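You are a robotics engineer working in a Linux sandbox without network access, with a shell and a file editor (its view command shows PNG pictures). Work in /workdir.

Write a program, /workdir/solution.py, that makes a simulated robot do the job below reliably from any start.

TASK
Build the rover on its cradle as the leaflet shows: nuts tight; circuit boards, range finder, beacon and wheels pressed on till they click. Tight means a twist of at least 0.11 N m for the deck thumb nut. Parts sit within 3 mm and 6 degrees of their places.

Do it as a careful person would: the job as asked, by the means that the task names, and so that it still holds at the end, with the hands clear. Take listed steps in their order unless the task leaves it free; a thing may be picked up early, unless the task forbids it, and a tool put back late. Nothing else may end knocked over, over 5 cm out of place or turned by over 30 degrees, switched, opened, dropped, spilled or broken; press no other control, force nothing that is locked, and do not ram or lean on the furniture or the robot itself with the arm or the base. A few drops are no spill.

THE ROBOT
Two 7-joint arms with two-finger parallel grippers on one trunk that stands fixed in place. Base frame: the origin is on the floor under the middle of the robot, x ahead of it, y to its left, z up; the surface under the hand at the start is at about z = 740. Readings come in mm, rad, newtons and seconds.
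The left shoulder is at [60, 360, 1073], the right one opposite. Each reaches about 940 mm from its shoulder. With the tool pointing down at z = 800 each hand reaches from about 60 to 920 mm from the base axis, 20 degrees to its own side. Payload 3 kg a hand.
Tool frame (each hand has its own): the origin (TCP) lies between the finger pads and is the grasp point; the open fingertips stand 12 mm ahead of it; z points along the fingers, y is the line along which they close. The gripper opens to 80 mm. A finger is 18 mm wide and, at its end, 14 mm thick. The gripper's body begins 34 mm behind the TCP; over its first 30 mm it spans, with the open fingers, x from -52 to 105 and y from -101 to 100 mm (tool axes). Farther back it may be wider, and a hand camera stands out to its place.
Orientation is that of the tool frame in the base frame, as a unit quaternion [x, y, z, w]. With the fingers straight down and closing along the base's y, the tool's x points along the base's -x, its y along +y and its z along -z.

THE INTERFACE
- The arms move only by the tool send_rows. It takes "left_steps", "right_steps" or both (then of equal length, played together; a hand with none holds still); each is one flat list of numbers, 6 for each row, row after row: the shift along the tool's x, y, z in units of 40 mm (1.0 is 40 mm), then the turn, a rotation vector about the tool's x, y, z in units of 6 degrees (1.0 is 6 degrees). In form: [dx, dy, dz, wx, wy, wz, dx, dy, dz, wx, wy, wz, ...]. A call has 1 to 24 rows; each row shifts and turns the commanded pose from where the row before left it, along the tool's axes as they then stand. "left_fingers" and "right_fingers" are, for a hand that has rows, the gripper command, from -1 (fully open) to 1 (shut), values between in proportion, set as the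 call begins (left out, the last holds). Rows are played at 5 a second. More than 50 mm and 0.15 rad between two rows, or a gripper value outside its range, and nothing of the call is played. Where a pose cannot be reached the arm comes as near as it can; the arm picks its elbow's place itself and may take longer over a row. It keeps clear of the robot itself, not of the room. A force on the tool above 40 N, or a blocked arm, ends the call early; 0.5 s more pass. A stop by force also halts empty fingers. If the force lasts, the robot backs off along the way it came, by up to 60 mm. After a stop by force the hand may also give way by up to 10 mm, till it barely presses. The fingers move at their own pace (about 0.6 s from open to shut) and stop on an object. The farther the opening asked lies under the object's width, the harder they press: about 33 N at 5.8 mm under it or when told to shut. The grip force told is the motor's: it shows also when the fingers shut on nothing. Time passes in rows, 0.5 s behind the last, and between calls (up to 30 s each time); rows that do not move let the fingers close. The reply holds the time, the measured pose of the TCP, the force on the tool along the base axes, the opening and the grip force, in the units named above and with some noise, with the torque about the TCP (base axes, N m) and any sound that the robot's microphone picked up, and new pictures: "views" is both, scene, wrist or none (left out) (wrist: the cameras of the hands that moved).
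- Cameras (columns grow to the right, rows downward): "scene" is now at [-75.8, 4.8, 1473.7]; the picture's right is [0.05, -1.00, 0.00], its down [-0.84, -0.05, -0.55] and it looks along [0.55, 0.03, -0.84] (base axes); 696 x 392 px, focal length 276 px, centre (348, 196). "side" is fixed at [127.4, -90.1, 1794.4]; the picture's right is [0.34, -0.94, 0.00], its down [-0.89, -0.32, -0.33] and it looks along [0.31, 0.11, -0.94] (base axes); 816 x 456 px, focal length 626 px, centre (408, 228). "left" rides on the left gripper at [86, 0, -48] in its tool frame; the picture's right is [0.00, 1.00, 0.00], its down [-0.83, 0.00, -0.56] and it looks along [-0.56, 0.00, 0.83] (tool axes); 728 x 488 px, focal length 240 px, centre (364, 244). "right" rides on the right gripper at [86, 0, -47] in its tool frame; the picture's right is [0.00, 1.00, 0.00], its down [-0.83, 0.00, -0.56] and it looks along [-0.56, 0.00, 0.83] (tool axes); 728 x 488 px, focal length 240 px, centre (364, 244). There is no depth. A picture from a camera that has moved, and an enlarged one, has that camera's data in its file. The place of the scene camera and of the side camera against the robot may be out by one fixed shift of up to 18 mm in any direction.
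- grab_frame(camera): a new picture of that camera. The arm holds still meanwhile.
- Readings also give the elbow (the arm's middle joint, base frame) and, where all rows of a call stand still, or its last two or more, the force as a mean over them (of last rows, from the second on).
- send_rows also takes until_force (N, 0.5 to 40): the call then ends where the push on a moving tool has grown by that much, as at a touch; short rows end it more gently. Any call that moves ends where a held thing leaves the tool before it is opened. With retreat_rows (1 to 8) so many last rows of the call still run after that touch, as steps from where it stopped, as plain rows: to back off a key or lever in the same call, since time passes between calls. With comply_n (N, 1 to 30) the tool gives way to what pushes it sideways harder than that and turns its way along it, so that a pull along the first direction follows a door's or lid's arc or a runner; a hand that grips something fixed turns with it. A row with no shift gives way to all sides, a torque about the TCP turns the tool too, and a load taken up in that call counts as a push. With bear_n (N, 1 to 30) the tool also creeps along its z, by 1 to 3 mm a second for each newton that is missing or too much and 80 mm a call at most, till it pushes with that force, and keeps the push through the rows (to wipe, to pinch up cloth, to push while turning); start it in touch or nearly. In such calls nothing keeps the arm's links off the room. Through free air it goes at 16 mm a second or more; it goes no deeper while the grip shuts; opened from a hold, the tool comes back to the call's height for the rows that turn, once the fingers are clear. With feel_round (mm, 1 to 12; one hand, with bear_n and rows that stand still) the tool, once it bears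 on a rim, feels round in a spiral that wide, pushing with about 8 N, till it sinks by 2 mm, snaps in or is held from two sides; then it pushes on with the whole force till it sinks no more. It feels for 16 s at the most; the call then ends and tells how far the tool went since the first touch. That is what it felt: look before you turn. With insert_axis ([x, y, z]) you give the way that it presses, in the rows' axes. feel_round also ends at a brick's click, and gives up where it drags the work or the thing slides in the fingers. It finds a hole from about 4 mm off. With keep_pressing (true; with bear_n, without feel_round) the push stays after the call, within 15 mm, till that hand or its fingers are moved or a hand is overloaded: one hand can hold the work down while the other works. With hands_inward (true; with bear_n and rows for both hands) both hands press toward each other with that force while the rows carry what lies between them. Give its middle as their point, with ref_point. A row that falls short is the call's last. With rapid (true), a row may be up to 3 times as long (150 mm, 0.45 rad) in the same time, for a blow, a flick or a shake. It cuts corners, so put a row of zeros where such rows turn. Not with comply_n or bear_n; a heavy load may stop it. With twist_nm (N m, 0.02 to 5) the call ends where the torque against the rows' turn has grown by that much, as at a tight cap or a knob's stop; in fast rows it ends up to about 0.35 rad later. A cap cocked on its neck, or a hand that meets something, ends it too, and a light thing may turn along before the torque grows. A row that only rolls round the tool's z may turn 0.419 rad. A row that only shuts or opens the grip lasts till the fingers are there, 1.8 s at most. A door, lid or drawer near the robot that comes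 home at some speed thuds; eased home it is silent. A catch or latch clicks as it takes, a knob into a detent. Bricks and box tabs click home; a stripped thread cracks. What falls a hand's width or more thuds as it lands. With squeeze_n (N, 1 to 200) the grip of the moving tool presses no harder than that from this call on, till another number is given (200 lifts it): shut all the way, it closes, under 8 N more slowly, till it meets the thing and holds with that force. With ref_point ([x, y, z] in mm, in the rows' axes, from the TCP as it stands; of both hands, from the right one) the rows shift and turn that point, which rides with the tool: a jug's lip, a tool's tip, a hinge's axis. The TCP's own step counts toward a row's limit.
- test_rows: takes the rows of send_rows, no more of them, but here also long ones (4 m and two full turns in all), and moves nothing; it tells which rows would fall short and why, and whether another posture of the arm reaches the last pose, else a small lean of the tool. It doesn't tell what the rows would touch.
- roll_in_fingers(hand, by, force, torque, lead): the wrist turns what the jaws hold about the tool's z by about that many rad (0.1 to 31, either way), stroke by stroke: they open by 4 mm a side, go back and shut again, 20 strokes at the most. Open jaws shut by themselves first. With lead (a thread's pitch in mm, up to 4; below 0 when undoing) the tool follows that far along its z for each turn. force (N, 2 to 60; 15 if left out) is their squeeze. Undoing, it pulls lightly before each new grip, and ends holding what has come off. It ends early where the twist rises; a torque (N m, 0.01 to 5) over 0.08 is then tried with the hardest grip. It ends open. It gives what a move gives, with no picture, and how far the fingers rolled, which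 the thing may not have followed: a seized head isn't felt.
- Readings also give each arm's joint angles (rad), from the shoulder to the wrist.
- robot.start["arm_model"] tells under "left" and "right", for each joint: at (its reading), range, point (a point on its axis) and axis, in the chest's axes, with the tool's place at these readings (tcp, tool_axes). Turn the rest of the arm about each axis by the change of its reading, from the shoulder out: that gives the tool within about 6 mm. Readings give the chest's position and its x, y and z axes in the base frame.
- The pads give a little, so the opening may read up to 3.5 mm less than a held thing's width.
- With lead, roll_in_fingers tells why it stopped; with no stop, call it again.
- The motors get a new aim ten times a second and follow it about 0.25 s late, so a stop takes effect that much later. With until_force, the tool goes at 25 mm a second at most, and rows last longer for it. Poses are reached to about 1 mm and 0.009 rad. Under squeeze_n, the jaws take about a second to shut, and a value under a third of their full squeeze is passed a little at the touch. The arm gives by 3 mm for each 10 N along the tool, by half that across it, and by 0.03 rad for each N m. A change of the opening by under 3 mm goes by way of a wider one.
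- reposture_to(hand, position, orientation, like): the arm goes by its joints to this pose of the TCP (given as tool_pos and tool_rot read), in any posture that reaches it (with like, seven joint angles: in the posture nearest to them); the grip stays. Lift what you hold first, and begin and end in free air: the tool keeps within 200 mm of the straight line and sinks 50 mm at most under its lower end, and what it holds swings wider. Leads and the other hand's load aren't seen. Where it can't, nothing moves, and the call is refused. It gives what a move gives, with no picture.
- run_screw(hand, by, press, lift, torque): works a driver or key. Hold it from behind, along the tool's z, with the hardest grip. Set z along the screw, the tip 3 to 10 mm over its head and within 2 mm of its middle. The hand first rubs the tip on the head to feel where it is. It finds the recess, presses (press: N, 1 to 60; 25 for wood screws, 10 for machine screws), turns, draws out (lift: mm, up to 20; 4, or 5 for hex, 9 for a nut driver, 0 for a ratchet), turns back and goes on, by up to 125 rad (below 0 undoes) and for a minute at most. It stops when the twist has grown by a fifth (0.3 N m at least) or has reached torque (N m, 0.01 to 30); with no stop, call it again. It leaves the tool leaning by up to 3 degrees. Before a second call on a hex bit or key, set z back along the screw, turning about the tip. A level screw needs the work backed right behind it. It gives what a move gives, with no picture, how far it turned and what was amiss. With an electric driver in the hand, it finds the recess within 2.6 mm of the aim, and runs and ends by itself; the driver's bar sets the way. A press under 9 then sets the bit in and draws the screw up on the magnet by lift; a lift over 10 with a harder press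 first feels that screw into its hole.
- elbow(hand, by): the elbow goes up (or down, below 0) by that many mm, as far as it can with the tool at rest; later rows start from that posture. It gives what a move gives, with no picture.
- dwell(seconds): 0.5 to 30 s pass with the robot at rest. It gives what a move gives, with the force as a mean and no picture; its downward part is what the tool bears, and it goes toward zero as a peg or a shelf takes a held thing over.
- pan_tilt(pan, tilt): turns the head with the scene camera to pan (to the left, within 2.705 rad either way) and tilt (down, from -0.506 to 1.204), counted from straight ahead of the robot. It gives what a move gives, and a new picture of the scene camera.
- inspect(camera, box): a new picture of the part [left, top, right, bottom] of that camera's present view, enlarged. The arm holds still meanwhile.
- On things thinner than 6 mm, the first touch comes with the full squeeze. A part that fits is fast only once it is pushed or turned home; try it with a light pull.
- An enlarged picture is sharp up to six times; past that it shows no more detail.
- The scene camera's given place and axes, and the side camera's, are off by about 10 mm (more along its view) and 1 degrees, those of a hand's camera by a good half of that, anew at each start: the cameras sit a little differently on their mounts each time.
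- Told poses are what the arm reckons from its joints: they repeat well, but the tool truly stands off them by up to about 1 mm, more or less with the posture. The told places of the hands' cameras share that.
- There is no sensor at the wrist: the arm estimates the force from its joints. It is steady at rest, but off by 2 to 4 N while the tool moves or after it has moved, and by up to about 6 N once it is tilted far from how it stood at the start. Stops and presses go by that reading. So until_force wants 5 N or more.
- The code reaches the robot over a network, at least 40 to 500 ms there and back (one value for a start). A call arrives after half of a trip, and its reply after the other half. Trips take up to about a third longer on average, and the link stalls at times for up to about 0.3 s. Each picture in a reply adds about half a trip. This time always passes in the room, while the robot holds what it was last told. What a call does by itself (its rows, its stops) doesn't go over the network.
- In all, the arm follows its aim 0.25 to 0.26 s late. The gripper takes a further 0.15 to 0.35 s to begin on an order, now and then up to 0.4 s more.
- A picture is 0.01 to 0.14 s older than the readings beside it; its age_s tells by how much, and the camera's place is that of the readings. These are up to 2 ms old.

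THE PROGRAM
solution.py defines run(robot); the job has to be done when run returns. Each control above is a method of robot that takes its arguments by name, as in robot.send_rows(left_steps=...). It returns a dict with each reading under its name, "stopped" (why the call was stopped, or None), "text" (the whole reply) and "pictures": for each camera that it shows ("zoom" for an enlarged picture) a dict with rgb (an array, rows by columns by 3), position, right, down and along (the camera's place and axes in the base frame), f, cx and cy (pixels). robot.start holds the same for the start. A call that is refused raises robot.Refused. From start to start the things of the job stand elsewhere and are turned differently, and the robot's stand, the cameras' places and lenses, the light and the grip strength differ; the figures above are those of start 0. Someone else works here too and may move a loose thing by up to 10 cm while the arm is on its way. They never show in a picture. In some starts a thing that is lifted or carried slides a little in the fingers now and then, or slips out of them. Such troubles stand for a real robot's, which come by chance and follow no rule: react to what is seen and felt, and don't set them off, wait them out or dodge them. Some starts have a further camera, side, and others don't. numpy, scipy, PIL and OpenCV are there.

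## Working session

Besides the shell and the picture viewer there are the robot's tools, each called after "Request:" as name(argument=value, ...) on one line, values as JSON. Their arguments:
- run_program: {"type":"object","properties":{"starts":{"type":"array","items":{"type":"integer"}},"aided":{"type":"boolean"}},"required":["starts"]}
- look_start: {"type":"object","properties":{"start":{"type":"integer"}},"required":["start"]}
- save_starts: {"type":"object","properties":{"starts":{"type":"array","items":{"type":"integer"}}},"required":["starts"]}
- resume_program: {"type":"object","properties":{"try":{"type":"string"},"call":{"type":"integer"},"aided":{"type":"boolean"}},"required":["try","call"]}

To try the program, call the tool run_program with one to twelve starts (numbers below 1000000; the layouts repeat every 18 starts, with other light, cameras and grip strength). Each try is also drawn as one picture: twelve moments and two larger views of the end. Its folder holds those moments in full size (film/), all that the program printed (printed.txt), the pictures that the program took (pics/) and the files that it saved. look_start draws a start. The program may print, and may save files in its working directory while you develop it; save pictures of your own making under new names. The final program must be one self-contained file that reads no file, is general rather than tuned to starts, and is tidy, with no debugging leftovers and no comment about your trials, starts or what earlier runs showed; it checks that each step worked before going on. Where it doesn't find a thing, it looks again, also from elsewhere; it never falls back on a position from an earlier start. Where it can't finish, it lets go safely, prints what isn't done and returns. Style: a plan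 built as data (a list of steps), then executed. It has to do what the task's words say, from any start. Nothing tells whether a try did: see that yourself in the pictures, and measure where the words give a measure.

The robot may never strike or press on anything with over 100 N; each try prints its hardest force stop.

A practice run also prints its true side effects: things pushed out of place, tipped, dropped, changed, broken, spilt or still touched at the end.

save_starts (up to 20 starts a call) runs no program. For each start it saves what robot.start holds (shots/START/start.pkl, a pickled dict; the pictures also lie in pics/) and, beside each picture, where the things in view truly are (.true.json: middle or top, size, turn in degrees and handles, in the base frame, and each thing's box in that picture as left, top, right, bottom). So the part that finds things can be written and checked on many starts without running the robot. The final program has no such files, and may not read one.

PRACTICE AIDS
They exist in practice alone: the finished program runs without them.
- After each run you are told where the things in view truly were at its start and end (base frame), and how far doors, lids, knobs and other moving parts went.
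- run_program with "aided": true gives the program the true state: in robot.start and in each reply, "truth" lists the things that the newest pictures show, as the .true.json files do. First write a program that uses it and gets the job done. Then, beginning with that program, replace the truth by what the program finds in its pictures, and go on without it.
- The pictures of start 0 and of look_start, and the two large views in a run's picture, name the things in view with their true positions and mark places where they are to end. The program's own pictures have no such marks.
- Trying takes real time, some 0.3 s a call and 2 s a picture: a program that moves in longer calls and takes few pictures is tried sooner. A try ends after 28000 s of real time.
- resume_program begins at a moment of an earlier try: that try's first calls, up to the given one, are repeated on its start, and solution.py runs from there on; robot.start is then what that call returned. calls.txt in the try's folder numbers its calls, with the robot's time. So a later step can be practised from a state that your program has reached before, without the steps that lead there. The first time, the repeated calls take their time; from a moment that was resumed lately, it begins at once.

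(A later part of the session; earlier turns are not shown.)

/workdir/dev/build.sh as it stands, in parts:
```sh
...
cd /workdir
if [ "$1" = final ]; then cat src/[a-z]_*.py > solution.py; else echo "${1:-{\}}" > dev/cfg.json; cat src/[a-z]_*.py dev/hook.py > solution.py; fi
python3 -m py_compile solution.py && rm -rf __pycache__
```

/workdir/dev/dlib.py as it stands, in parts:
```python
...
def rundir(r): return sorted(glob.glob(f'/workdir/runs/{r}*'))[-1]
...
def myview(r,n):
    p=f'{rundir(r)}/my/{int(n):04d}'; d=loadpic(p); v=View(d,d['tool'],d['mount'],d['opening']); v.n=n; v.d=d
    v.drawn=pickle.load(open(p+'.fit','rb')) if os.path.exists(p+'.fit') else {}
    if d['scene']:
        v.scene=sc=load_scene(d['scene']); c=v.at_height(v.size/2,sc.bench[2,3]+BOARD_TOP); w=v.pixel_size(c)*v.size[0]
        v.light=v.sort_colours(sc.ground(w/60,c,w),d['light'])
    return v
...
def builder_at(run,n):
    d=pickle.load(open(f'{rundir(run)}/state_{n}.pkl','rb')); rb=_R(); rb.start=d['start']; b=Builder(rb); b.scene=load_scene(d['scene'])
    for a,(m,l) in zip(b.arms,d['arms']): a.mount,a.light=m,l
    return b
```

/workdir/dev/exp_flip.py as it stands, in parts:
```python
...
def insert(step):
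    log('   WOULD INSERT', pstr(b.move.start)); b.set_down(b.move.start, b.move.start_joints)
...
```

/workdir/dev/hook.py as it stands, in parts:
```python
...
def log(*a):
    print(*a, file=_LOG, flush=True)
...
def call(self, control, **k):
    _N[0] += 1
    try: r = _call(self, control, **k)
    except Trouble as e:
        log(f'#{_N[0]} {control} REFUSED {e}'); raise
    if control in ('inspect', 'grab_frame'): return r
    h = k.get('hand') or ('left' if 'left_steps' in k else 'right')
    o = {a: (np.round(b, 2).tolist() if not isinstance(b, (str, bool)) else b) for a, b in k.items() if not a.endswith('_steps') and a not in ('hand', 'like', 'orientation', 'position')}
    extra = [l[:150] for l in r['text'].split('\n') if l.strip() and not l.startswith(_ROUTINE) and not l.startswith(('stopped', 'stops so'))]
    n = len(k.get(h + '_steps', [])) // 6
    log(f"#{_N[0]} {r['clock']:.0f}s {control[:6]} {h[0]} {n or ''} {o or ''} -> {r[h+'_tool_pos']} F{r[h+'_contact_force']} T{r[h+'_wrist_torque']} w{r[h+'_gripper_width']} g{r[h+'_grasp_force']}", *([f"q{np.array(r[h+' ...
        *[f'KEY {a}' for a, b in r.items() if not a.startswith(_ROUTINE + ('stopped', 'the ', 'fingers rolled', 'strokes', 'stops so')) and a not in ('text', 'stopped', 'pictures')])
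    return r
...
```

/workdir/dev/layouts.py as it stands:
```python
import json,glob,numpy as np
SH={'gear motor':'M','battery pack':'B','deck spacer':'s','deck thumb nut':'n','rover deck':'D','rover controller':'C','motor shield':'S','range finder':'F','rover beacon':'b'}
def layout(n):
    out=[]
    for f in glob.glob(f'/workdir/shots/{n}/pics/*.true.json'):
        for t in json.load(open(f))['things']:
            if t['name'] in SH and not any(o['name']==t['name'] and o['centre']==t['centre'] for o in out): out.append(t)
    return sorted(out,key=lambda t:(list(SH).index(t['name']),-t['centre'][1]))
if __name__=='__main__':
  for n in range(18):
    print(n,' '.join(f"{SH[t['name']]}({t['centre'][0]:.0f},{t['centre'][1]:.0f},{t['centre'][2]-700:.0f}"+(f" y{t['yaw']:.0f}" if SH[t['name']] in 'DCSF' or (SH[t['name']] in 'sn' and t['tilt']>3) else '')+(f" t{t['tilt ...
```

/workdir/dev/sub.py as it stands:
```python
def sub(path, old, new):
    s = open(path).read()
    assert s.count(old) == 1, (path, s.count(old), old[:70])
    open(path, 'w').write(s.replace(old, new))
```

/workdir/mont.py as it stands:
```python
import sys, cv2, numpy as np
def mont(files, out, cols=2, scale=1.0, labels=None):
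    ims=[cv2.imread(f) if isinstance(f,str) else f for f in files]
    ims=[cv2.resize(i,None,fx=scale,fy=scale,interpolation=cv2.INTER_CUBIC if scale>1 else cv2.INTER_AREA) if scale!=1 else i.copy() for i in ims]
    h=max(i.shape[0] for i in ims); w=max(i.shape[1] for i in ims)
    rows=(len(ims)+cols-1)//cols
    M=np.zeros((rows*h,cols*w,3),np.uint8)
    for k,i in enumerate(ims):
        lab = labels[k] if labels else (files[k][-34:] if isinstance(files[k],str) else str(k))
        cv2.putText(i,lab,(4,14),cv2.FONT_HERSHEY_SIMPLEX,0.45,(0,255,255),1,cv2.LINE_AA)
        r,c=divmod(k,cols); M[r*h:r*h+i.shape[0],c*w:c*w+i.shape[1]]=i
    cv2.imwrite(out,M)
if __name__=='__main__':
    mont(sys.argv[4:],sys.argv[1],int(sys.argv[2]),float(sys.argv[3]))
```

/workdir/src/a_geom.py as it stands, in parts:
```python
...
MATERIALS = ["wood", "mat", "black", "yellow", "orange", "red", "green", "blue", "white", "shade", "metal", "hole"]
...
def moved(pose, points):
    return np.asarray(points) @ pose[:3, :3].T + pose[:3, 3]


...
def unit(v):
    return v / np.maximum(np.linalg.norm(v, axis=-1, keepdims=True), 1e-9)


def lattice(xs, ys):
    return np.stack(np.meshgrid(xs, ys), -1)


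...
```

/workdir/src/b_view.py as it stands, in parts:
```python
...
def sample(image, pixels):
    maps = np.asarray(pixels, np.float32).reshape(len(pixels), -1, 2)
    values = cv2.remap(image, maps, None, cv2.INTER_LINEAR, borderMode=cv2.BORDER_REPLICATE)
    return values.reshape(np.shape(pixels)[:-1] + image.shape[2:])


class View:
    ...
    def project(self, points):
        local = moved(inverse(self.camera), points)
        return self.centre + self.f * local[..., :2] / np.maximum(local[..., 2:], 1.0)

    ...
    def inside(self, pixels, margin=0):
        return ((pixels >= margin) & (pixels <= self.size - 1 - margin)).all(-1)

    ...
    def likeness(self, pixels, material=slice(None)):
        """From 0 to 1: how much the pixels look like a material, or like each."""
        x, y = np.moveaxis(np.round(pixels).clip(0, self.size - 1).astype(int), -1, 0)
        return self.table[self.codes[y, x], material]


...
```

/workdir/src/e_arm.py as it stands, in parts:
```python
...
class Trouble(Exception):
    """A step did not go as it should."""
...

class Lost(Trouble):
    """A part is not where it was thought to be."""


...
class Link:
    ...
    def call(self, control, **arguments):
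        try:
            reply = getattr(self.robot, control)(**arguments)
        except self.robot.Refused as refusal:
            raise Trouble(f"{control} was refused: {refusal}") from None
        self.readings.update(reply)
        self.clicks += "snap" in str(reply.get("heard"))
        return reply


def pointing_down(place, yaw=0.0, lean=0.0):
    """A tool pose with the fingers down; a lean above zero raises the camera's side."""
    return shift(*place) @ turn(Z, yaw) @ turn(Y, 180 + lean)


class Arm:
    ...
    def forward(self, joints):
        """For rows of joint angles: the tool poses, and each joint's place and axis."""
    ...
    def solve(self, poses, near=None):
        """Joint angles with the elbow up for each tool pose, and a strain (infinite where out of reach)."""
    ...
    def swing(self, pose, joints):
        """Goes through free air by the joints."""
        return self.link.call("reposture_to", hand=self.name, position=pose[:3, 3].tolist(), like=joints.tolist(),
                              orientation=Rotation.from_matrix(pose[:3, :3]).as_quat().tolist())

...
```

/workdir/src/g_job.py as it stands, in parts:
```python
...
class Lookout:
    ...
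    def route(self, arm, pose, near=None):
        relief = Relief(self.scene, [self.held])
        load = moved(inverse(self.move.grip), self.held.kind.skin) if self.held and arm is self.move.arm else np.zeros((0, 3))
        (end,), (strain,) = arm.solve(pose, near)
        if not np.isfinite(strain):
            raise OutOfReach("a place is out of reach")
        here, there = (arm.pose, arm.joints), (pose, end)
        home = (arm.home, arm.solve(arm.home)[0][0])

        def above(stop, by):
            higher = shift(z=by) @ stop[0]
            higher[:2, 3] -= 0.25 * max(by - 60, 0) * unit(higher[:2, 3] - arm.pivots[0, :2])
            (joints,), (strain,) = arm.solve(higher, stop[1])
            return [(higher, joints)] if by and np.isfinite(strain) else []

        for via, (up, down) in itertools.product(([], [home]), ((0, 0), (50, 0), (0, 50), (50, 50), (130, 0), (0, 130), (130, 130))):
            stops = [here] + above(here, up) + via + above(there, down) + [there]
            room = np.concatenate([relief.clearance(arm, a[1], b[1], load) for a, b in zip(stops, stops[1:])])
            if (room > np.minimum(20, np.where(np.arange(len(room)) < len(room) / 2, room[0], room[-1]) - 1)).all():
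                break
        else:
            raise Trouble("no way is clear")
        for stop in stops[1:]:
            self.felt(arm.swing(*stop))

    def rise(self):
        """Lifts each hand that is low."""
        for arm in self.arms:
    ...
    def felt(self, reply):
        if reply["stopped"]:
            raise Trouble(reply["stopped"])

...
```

View /workdir/runs/026_start231/film.png

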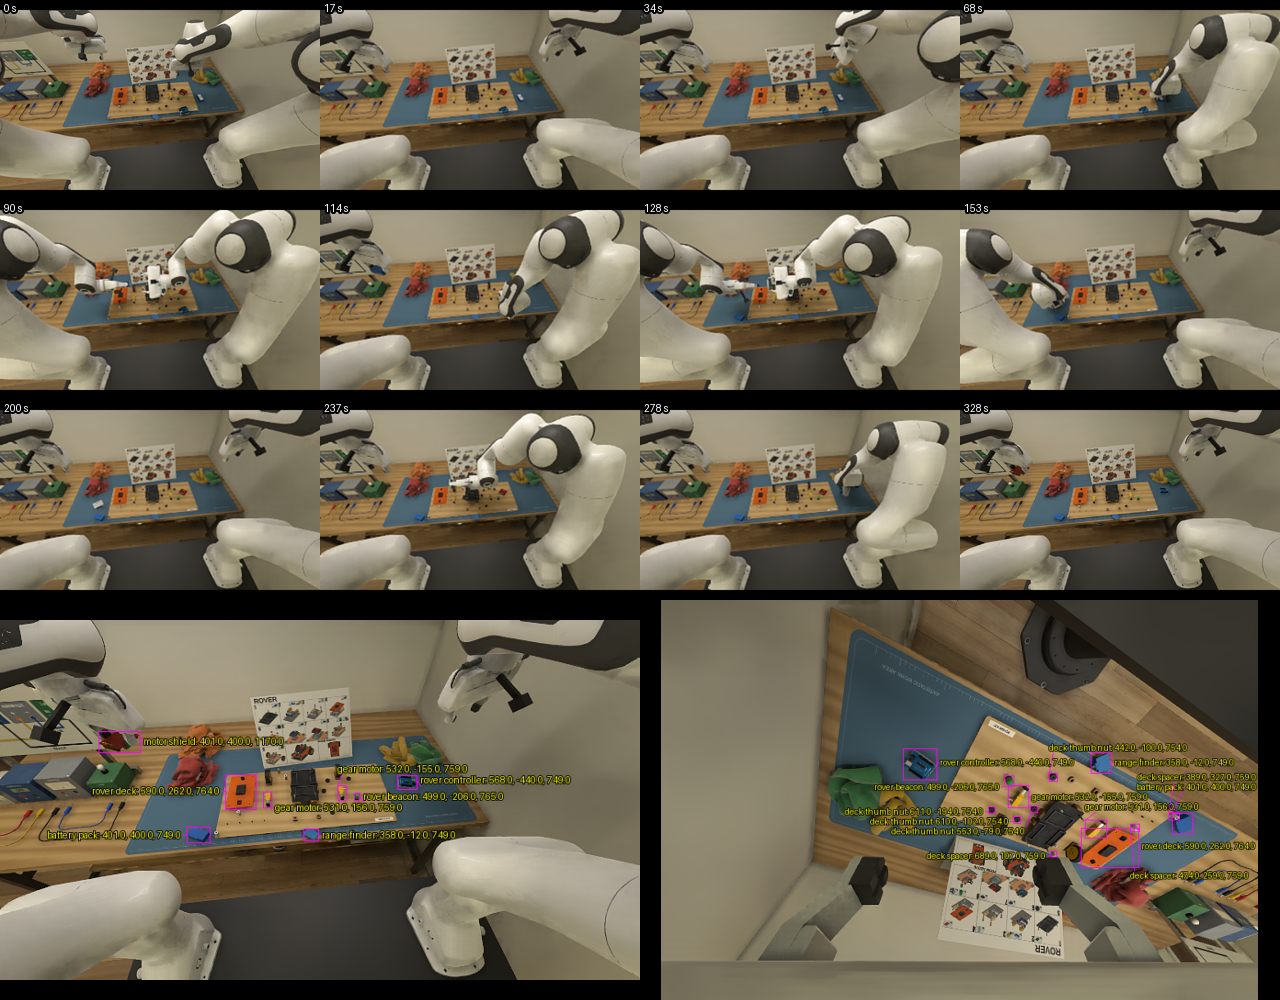

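```bash
cd /workdir; grep -n "^#\(6[0-9]\|11[0-9]\|12[0-9]\|14[0-6]\) .*repost" runs/026_start231/log.txt | sed 's/ T\[[^]]*\]//; s/ F\[[^]]*\]//; s/  */ /g; s/\[ /[/g' | cut -c1-170; grep -c REFUSED runs/0{19,20,21}*/log.txt | grep -v ":0"; cat > dev/t5.py <<'E'
exec(open('/workdir/dev/dlib.py').read())
np.set_printoptions(precision=2, suppress=True, linewidth=200)
b=builder_at('021_start187',333); arm=b.arms[0]
q0=np.array([-0.07,0.2,0.07,2.5,1.57,1.56,1.24])
for place in ((520,430,815),(520,430,865),(400,400,815),(481,151,977),(481,300,977)):
  for yaw in range(0,360,60):
    (q1,),(s,)=arm.solve(pointing_down(place,yaw))
    P=arm.forward(np.linspace(q0,q1,40))[0][:,:3,3]; u=unit(P[-1]-P[0])
    print(place,yaw,q1,round(s,1),'sink',round(min(P[0,2],P[-1,2])-P[:,2].min()),'off',round(np.linalg.norm(np.cross(P-P[0],u),axis=1).max()))
E
python3 dev/t5.py
```

```text
70:#60 128s repost l -> [482.4, 224.6, 974.8] w79.9 g0.1 q[-0.16 0.22 -0.02 2.47 1.41 1.65 -1.91]
77:#65 141s repost r -> [399.4, -400.1, 1179.8] w79.9 g0.1 q[-0.1 -0.69 -0.01 2.43 -0.01 1.41 -0.55]
78:#66 143s repost l -> [481.9, 144.1, 1024.6] w69.4 g35.7 q[-0.06 0.07 0.08 2.52 1.59 1.55 -1.8 ]
79:#67 147s repost l -> [519.2, 430.9, 814.0] w69.4 g35.4 q[-0.15 0.28 -0. 2.51 -0.01 0.35 -2.76]
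145:#112 256s repost r -> [570.5, -437.7, 865.3] w75.3 g0.0 q[-0.2 0.25 0.04 2.35 -0.03 0.54 -1.44]
160:#121 270s repost r -> [570.5, -437.9, 809.0] w55.4 g35.9 q[-0.19 0.39 0.03 2.33 -0.01 0.42 -1.46]
170:#127 282s repost r -> [568.6, -259.8, 876.7] w61.3 g0.0 q[0.18 0.23 0.02 2.33 -0.01 0.58 -2.21]
193:#143 318s repost r -> [400.6, -400.0, 1180.1] w79.9 g0.2 q[-0.1 -0.69 -0.01 2.43 -0.01 1.41 -0.55]
195:#144 reposture_to REFUSED reposture_to was refused: it found no way there; nothing moved
198:#145 reposture_to REFUSED reposture_to was refused: it found no way there; nothing moved
200:#146 reposture_to REFUSED reposture_to was refused: it found no way there; nothing moved
runs/019_start156/log.txt:1
runs/020_start174/log.txt:1
(520, 430, 815) 0 [-0.15  0.28  0.    2.51  0.    0.35 -0.15] 0.0 sink 7 off 81
(520, 430, 815) 60 [-0.15  0.28  0.    2.51  0.    0.35  0.9 ] 0.0 sink 7 off 81
(520, 430, 815) 120 [-0.15  0.28  0.    2.51  0.    0.35  1.94] 0.9 sink 7 off 81
(520, 430, 815) 180 [-0.15  0.28  0.    2.51  0.    0.35 -3.29] 0.3 sink 7 off 81
(520, 430, 815) 240 [-0.15  0.28  0.    2.51  0.    0.35 -2.25] 0.0 sink 7 off 81
(520, 430, 815) 300 [-0.15  0.28  0.    2.51  0.    0.35 -1.2 ] 0.0 sink 7 off 81
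(520, 430, 865) 0 [-0.15  0.14  0.    2.52  0.    0.48 -0.15] 0.0 sink 18 off 81
(520, 430, 865) 60 [-0.15  0.14 -0.    2.52  0.    0.48  0.9 ] 0.0 sink 18 off 81
(520, 430, 865) 120 [-0.15  0.14  0.    2.52  0.    0.48  1.94] 0.9 sink 18 off 81
(520, 430, 865) 180 [-0.15  0.14  0.    2.52  0.    0.48 -3.29] 0.3 sink 18 off 81
(520, 430, 865) 240 [-0.15  0.14  0.    2.52  0.    0.48 -2.25] 0.0 sink 18 off 81
(520, 430, 865) 300 [-0.15  0.14  0.    2.52  0.    0.48 -1.2 ] 0.0 sink 18 off 81
(400, 400, 815) 0 [-0.12  0.06  0.    2.89  0.    0.19 -0.12] 0.7 sink 9 off 66
(400, 400, 815) 60 [-0.12  0.06 -0.    2.89  0.    0.19  0.93] 0.7 sink 9 off 66
(400, 400, 815) 120 [-0.12  0.06 -0.    2.89  0.    0.19  1.98] 1.7 sink 9 off 66
(400, 400, 815) 180 [-0.12  0.06  0.    2.89  0.    0.19 -3.26] 1.0 sink 9 off 66
(400, 400, 815) 240 [-0.12  0.06  0.    2.89  0.    0.19 -2.21] 0.7 sink 9 off 66
(400, 400, 815) 300 [-0.12  0.06  0.    2.89  0.    0.19 -1.16] 0.7 sink 9 off 66
(481, 151, 977) 0 [ 0.46 -0.1  -0.    2.45 -0.    0.79  0.46] 0.0 sink 53 off 81
(481, 151, 977) 60 [ 0.46 -0.1  -0.    2.45 -0.    0.79  1.51] 0.0 sink 53 off 81
(481, 151, 977) 120 [ 0.47 -0.1  -0.01  2.45 -0.    0.79 -3.55] inf sink 53 off 81
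(481, 151, 977) 180 [ 0.46 -0.1   0.    2.45 -0.    0.79 -2.68] 0.0 sink 53 off 81
(481, 151, 977) 240 [ 0.46 -0.1   0.    2.45 -0.    0.79 -1.63] 0.0 sink 53 off 81
(481, 151, 977) 300 [ 0.46 -0.1   0.    2.45 -0.    0.79 -0.59] 0.0 sink 53 off 81
(481, 300, 977) 0 [ 0.14 -0.23  0.    2.59  0.    0.78  0.14] 0.0 sink 49 off 79
(481, 300, 977) 60 [ 0.14 -0.23 -0.    2.59  0.    0.78  1.19] 0.0 sink 49 off 79
(481, 300, 977) 120 [ 0.11 -0.23  0.04  2.59  0.01  0.78  1.98] inf sink 49 off 79
(481, 300, 977) 180 [ 0.14 -0.23  0.    2.59  0.    0.78 -3.  ] 0.0 sink 49 off 79
(481, 300, 977) 240 [ 0.14 -0.23  0.    2.59  0.    0.78 -1.95] 0.0 sink 49 off 79
(481, 300, 977) 300 [ 0.14 -0.23  0.    2.59  0.    0.78 -0.91] 0.0 sink 49 off 79
```

```bash
cd /workdir; for r in 019_start156 020_start174; do grep -B4 -A3 "^#.*REFUSED" runs/$r/log.txt | grep -v miss | sed 's/ T\[[^]]*\]//; s/  */ /g; s/\[ /[/g' | cut -c1-200; echo; done; python3 - <<'E'
exec(open('dev/sub.py').read())
sub('src/e_arm.py', '''class Lost(Trouble):''', '''class Refused(Trouble):
    """The robot has refused a call, and nothing has moved."""


class Lost(Trouble):''')
sub('src/e_arm.py', '''raise Trouble(f"{control} was refused''', '''raise Refused(f"{control} was refused''')
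sub('src/g_job.py', '''        here, there = (arm.pose, arm.joints), (pose, end)
        home = (arm.home, arm.solve(arm.home)[0][0])
''', '''        there, home = (pose, end), (arm.home, arm.solve(arm.home)[0][0])
''')
sub('src/g_job.py', '''            stops = [here] + above(here, up)''', '''            here = (arm.pose, arm.joints)
            stops = [here] + above(here, up)''')
sub('src/g_job.py', '''                break
        else:
            raise Trouble("no way is clear")
        for stop in stops[1:]:
            self.felt(arm.swing(*stop))
''', '''                with contextlib.suppress(Refused):
                    for stop in stops[1:]:
                        self.felt(arm.swing(*stop))
                    return
        raise Trouble("no way is clear")
''')
sub('dev/hook.py', '''log(f'#{_N[0]} {control} REFUSED {e}'); raise''', '''log(f'#{_N[0]} {control} REFUSED {e}', np.array(k.get('position', 0)), np.array(k.get('like', 0))); raise''')
E
grep -n "=== \|OVERT\|spot battery\|spot controller\|spot shield\|TROUBLE" runs/026_start235/log.txt | sed 's/  */ /g; s/\[ /[/g' | cut -c1-210 | head -50
```

```text
#257 730s send_r r 1 {'right_fingers': 1.0} -> [426.3, -414.2, 758.8] F[-0.5, -0.7, 0.3] w18.5 g32.5
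#258 731s send_r r 3 -> [426.1, -413.9, 819.8] F[-1.7, 0.2, -1.3] w18.5 g33.4
 !! TROUBLE reposture_to was refused: it found no way there; nothing moved
#259 reposture_to REFUSED reposture_to was refused: it found no way there; nothing moved
#260 732s send_r r 2 -> [426.0, -414.1, 865.4] F[0.2, 0.5, -0.8] w18.5 g33.6
#261 734s repost r -> [426.3, -414.1, 813.8] F[1.3, -0.6, -0.4] w18.5 g33.2

#270 789s send_r r 1 {'right_fingers': 1.0} -> [425.3, -414.8, 759.7] F[0.2, -1.1, 0.1] w18.2 g40.0
#271 791s send_r r 3 -> [425.1, -414.7, 819.4] F[-0.2, -0.9, -0.7] w18.2 g39.9
 !! TROUBLE reposture_to was refused: it found no way there; nothing moved
#272 reposture_to REFUSED reposture_to was refused: it found no way there; nothing moved
#273 792s send_r r 2 -> [425.7, -414.3, 865.7] F[0.6, -0.2, -0.5] w18.2 g40.3
#274 793s repost r -> [426.0, -415.0, 815.0] F[-0.5, 0.4, 0.3] w18.2 g39.9

13: spot shield v[15, 16] | 0.40 [532.3 -91.79 747.16] [-0.8 0.8 -90.7] | 0.27 [860.17 364.43 757.77] [170.7 15.7 -97.7]
14: spot battery v[15, 16] | 0.72 [676.64 -255.71 749.29] [1.9 -0.8 95.1] | 0.30 [557.98 -464.5 763.84] [-175.2 2.9 -79.7]
15: spot controller v[15, 16] | 0.45 [551.89 -465.86 735.65] [-0.8 -1.9 9.7]
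23: spot battery v[28] | 0.60 [675.94 -257.1 748.04] [0.6 0.5 95. ]
27: !! TROUBLE the part has moved
33: spot controller v[34] | 0.41 [552.79 -465.78 739.63] [0.6 -0.6 9.2]
36: spot controller v[37] | 0.42 [552.84 -465.4 738.89] [0.8 -0.9 8.9]
68: OVERTURNED [580.55 360.61 758.76] [180. 0. 0.]
76: spot shield v[61, 62] | 0.40 [532.06 -91.21 744.32] [0.7 1.9 -91.1]
77: spot battery v[61, 62] | 0.67 [589.93 -260.88 747.89] [2.4 -0.8 93.8]
78: spot controller v[61, 62]
84:=== xcontroller after call 71 real 191s cpu 51s
89: spot controller v[75]
126: spot controller v[99] | 0.43 [690.31 -329.3 747.3 ] [-0.2 0.3 14.8]
151: spot shield v[114] | 0.42 [533.04 -94.74 749.46] [-0.1 -0.1 -90.7]
154: spot shield v[117] | 0.43 [533.16 -94.46 749.28] [0.3 0.2 -90.7]
166: !! TROUBLE stopped (right hand): the held thing left the tool; the commanded pose is now the measured one
170: spot shield v[126] | 0.42 [533.02 -95.03 748. ] [0.4 -0.2 -90.8]
173: spot battery v[129] | 0.67 [589.91 -261.5 747.22] [-0.2 -0. 93.7]
195: OVERTURNED side [570.48 -329.84 766.84] [-0. 80. 45.]
204: spot shield v[146, 147] | 0.40 [532.38 -92.09 747.15] [-0.6 0.8 -90.8]
205: spot battery v[146, 147] | 0.51 [584.95 -315.79 762.46] [21.3 77.4 -113.6] | 0.26 [691.66 -320.11 764.68] [-154.1 83. -48.7]
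206: spot controller v[146, 147] | 0.45 [691.39 -330.14 744.32] [-3.5 2.4 14.2]
212:=== xbattery_side after call 157 real 411s cpu 88s
216: spot battery v[160] | 0.74 [573.8 -326.39 766.41] [125.2 88. 169.7]
219: spot battery v[162] | 0.73 [585.87 -314.43 766.62] [-64.1 87.6 160.5]
223: spot battery v[164] | 0.73 [574.18 -326.94 766.85] [125.2 -87.2 99.2]
227: spot battery v[166] | 0.67 [573.97 -326.64 766.13] [-151.6 89.7 -107.2]
254: spot battery v[183] | 0.64 [561.63 -499.71 758.31] [179.7 -0.1 -179.9]
281: spot battery v[200] | 0.69 [572.75 -319.65 766.4 ] [-98.8 -89.9 98.5]
308: spot battery v[217] | 0.60 [551.21 -239.87 748.15] [-0.8 0.3 89.6]
335:=== end real 621s cpu 103s
```

```bash
cd /workdir; python3 dev/ov.py 026_start235 75 77 61 183 -r -s 0.8; ls runs/026_start235/my | grep png | tr '\n' ' '; for k in shield battery controller; do grep -h "spot $k" runs/0{15,16,17,18,19,20,21}*/log.txt | awk -F'|' 'NF>1{split($2,a," "); print a[1]}' | sort -n | head -12 | tr '\n' ' '; echo $k; done
```

```text
0003.png 0005.png 0008.png 0010.png 0011.png 0012.png 0014.png 0015.png 0016.png 0017.png 0018.png 0021.png 0022.png 0023.png 0024.png 0025.png 0028.png 0030.png 0034.png 0037.png 0039.png 0045.png 0054.png 0060.png 0061.png 0062.png 0063.png 0064.png 0067.png 0068.png 0069.png 0070.png 0071.png 0075.png 0077.png 0083.png 0093.png 0099.png 0101.png 0108.png 0114.png 0117.png 0119.png 0126.png 0129.png 0131.png 0139.png 0145.png 0146.png 0147.png 0148.png 0149.png 0153.png 0154.png 0155.png 0156.png 0157.png 0160.png 0162.png 0164.png 0166.png 0168.png 0176.png 0183.png 0185.png 0193.png 0200.png 0202.png 0210.png 0217.png 0219.png 0226.png 0.28 0.28 0.36 0.38 0.40 0.41 0.41 0.41 0.42 0.43 0.43 0.43 shield
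0.50 0.51 0.53 0.54 0.55 0.55 0.57 0.57 0.58 0.58 0.58 0.58 battery
0.33 0.35 0.35 0.36 0.37 0.37 0.38 0.38 0.38 0.38 0.38 0.38 controller
```

View /workdir/v/ov.png

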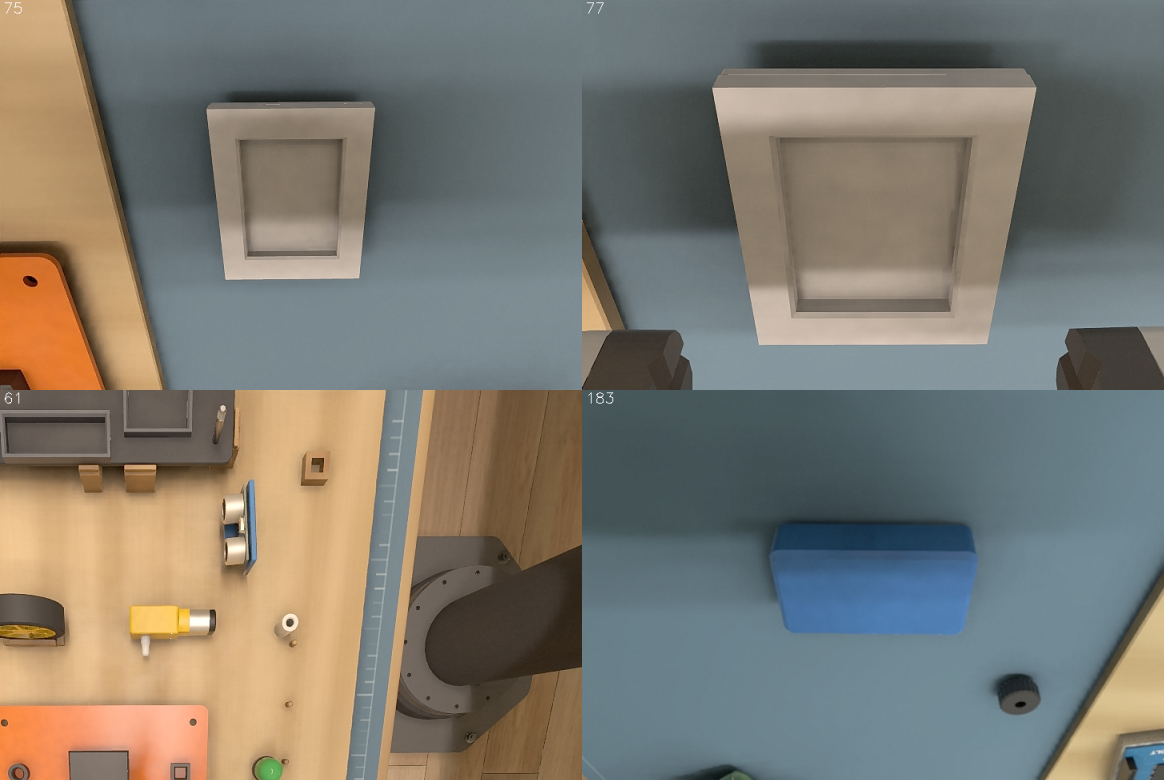

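```bash
cd /workdir; cat > dev/t5.py <<'E'
exec(open('/workdir/dev/dlib.py').read())
np.set_printoptions(precision=2, suppress=True, linewidth=200)
print(MATERIALS); ims=[]
for run,c,ns in (('026_start235',(580.5,360.6,759),(61,62,63,64,75,77)),('026_start231',(519.6,430.6,759),range(70,95))):
  for n in ns:
    if not os.path.exists(f'{rundir(run)}/my/{n:04d}.png'): continue
    v=myview(run,n); P=np.insert(lattice(np.arange(-20,21,2.),np.arange(-20,21,2.)),2,0,axis=2)+c
    p=v.project(P)
    if v.inside(p).mean()>0.9:
        print(run,n,v.likeness(p).mean((0,1)),sample(v.rgb,p).mean((0,1)),np.exp(sample(v.tones,p).mean((0,1))-v.light)-20)
E
python3 dev/t5.py; sed -n '/=== xcontroller/,+45p' runs/026_start235/log.txt | grep -v miss | sed 's/ T\[[^]]*\]//; s/ q\[.*//; s/  */ /g; s/\[ /[/g' | cut -c1-170 | head -32
```

```text
['wood', 'mat', 'black', 'yellow', 'orange', 'red', 'green', 'blue', 'white', 'shade', 'metal', 'hole']
026_start235 63 [0.   0.   0.1  0.   0.   0.   0.   0.   0.92 0.97 0.5  0.5 ] [209.37 185.71 165.54] [133.25 127.34 117.88]
026_start235 64 [0.   0.   0.12 0.   0.   0.   0.   0.   0.9  0.97 0.51 0.5 ] [189.73 168.27 149.92] [130.27 124.56 114.89]
026_start235 75 [0.   0.   0.47 0.   0.   0.   0.   0.   0.23 0.87 0.56 0.5 ] [103.55  89.38  73.93] [75.94 70.87 60.21]
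026_start235 77 [0.   0.   0.45 0.   0.   0.   0.   0.   0.15 0.89 0.55 0.5 ] [106.25  91.32  74.17] [72.32 67.26 56.1 ]
026_start231 78 [0.   0.   0.08 0.   0.   0.   0.   0.   0.95 0.98 0.56 0.5 ] [174.41 168.83 154.43] [140.58 135.9  125.93]
026_start231 79 [0.   0.   0.09 0.   0.   0.   0.   0.   0.94 0.97 0.56 0.5 ] [169.54 164.12 150.09] [135.7  131.18 121.11]
026_start231 90 [0.   0.   0.09 0.   0.   0.   0.   0.   0.94 0.97 0.57 0.5 ] [162.9  157.47 142.61] [139.35 135.25 125.38]
026_start231 92 [0.   0.   0.14 0.   0.   0.   0.   0.   0.84 0.94 0.56 0.5 ] [136.11 130.84 113.78] [124.49 120.39 107.82]
=== xcontroller after call 71 real 191s cpu 51s
 plan left controller direct=False w=56 take [580.3 361.02 758.67] [-180. 0. -180.] leave [660.4 350.17 758.67] [-180. 0. -180.] q=[0.02 0.68 -0. 1.99 -0. 0.48 0.02] 0.8s
#72 161s repost r -> [399.7, -399.9, 1180.0] F[0.7, -1.5, 0.3] w79.9 g0.1
#73 163s repost l -> [580.0, 361.3, 868.9] F[-0.1, 0.0, 1.1] w79.9 g0.0
#74 165s send_r l 1 {'left_fingers': -0.57} -> [579.9, 361.3, 868.9] F[0.0, 0.4, 1.2] w62.9 g0.1
 spot controller v[75]
 plan left controller direct=False w=56 take [580.07 360.95 758.67] [180. 0. 179.9] leave [660.4 350.17 758.67] [-180. 0. -180.] q=[0.02 0.68 -0. 1.99 -0. 0.48 0.02] 0.8s
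#76 168s send_r l 3 -> [580.7, 361.0, 799.1] F[-0.9, -0.4, -0.4] w62.9 g0.2
 refit controller v[75, 77] s=0.46 d=[-0.38 0.09 0.63] [0. -0.5 -0. ]
#78 170s send_r l 1 -> [579.1, 360.6, 780.9] F[-0.2, -0.3, 0.2] w62.9 g0.1
#79 171s send_r l 1 {'until_force': 8} -> [579.4, 360.7, 758.7] F[-0.6, -0.1, 0.3] w62.9 g0.1
#80 173s send_r l 1 {'left_fingers': 1.0} -> [579.3, 360.7, 758.7] F[-1.2, -0.3, 0.4] w55.4 g30.1
#81 175s send_r l 3 -> [579.4, 360.7, 818.8] F[-0.8, -0.4, -1.1] w55.4 g29.8
#82 178s repost l -> [580.0, 80.6, 976.0] F[-0.8, -1.7, 0.4] w55.4 g30.0
 refit controller v[83] s=0.69 d=[0.01 -1.28 -0.02] [-0.1 0.2 -0.2]
 refit controller v[83] s=0.69 d=[0.02 -1.29 -0.03] [-0.1 0.2 -0.2]
#84 183s repost r -> [580.9, -14.8, 975.8] F[-0.8, -3.7, -2.5] w79.9 g0.0
#85 187s send_r r 4 {'until_force': 10} -> [580.0, 64.2, 975.1] F[-0.9, -4.7, -2.2] w79.9 g0.0
#86 189s send_r r 1 {'right_fingers': 1.0} -> [580.0, 64.0, 975.1] F[-1.2, -4.3, -2.7] w69.6 g30.3
#87 190s send_r l 1 {'left_fingers': -1.0} -> [580.0, 80.2, 976.0] F[-0.8, -2.4, 0.2] w79.9 g0.0
#88 192s send_r l 4 -> [580.5, 160.2, 977.0] F[-0.7, -1.7, 0.1] w79.9 g0.0
#89 195s repost l -> [399.9, 399.7, 1179.6] F[-0.5, -1.7, -0.7] w79.9 g0.1
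#90 196s repost r -> [579.8, 65.3, 1024.8] F[-1.4, -3.6, -3.3] w69.6 g30.4
#91 200s repost r -> [690.6, -330.4, 817.4] F[0.5, 1.3, 0.1] w69.6 g30.2
#92 201s send_r r 2 -> [690.1, -329.6, 782.6] F[0.8, -1.6, 1.5] w69.6 g29.6
 refit controller v[93] s=0.50 d=[0.01 0.16 -1.36] [-0.3 -0.2 0.1]
 refit controller v[93] s=0.51 d=[0.05 0.11 -1.34] [-0.3 -0.2 0.1]
#94 206s send_r r 12 {'until_force': 6} -> [691.0, -329.7, 763.6] F[1.1, -0.6, 1.6] w69.6 g30.1
#95 207s send_r r 1 {'right_fingers': -0.88} -> [691.0, -329.7, 763.6] F[0.7, -0.9, 1.2] w75.6 g0.1
#96 209s send_r r 2 -> [690.5, -329.4, 808.4] F[0.6, -1.7, 0.5] w75.6 g0.1
 plan right controller direct=True w=56 take [688.07 -330.18 762.67] [-180. 0. -165.] leave [677.45 -49.83 830.67] [180. -0. -180.] q=[0.47 0.74 -0. 1.62 0. 0.78 0.47] 0.
#97 212s repost r -> [688.1, -329.9, 872.6] F[1.1, -1.4, -0.2] w75.6 g0.1
```

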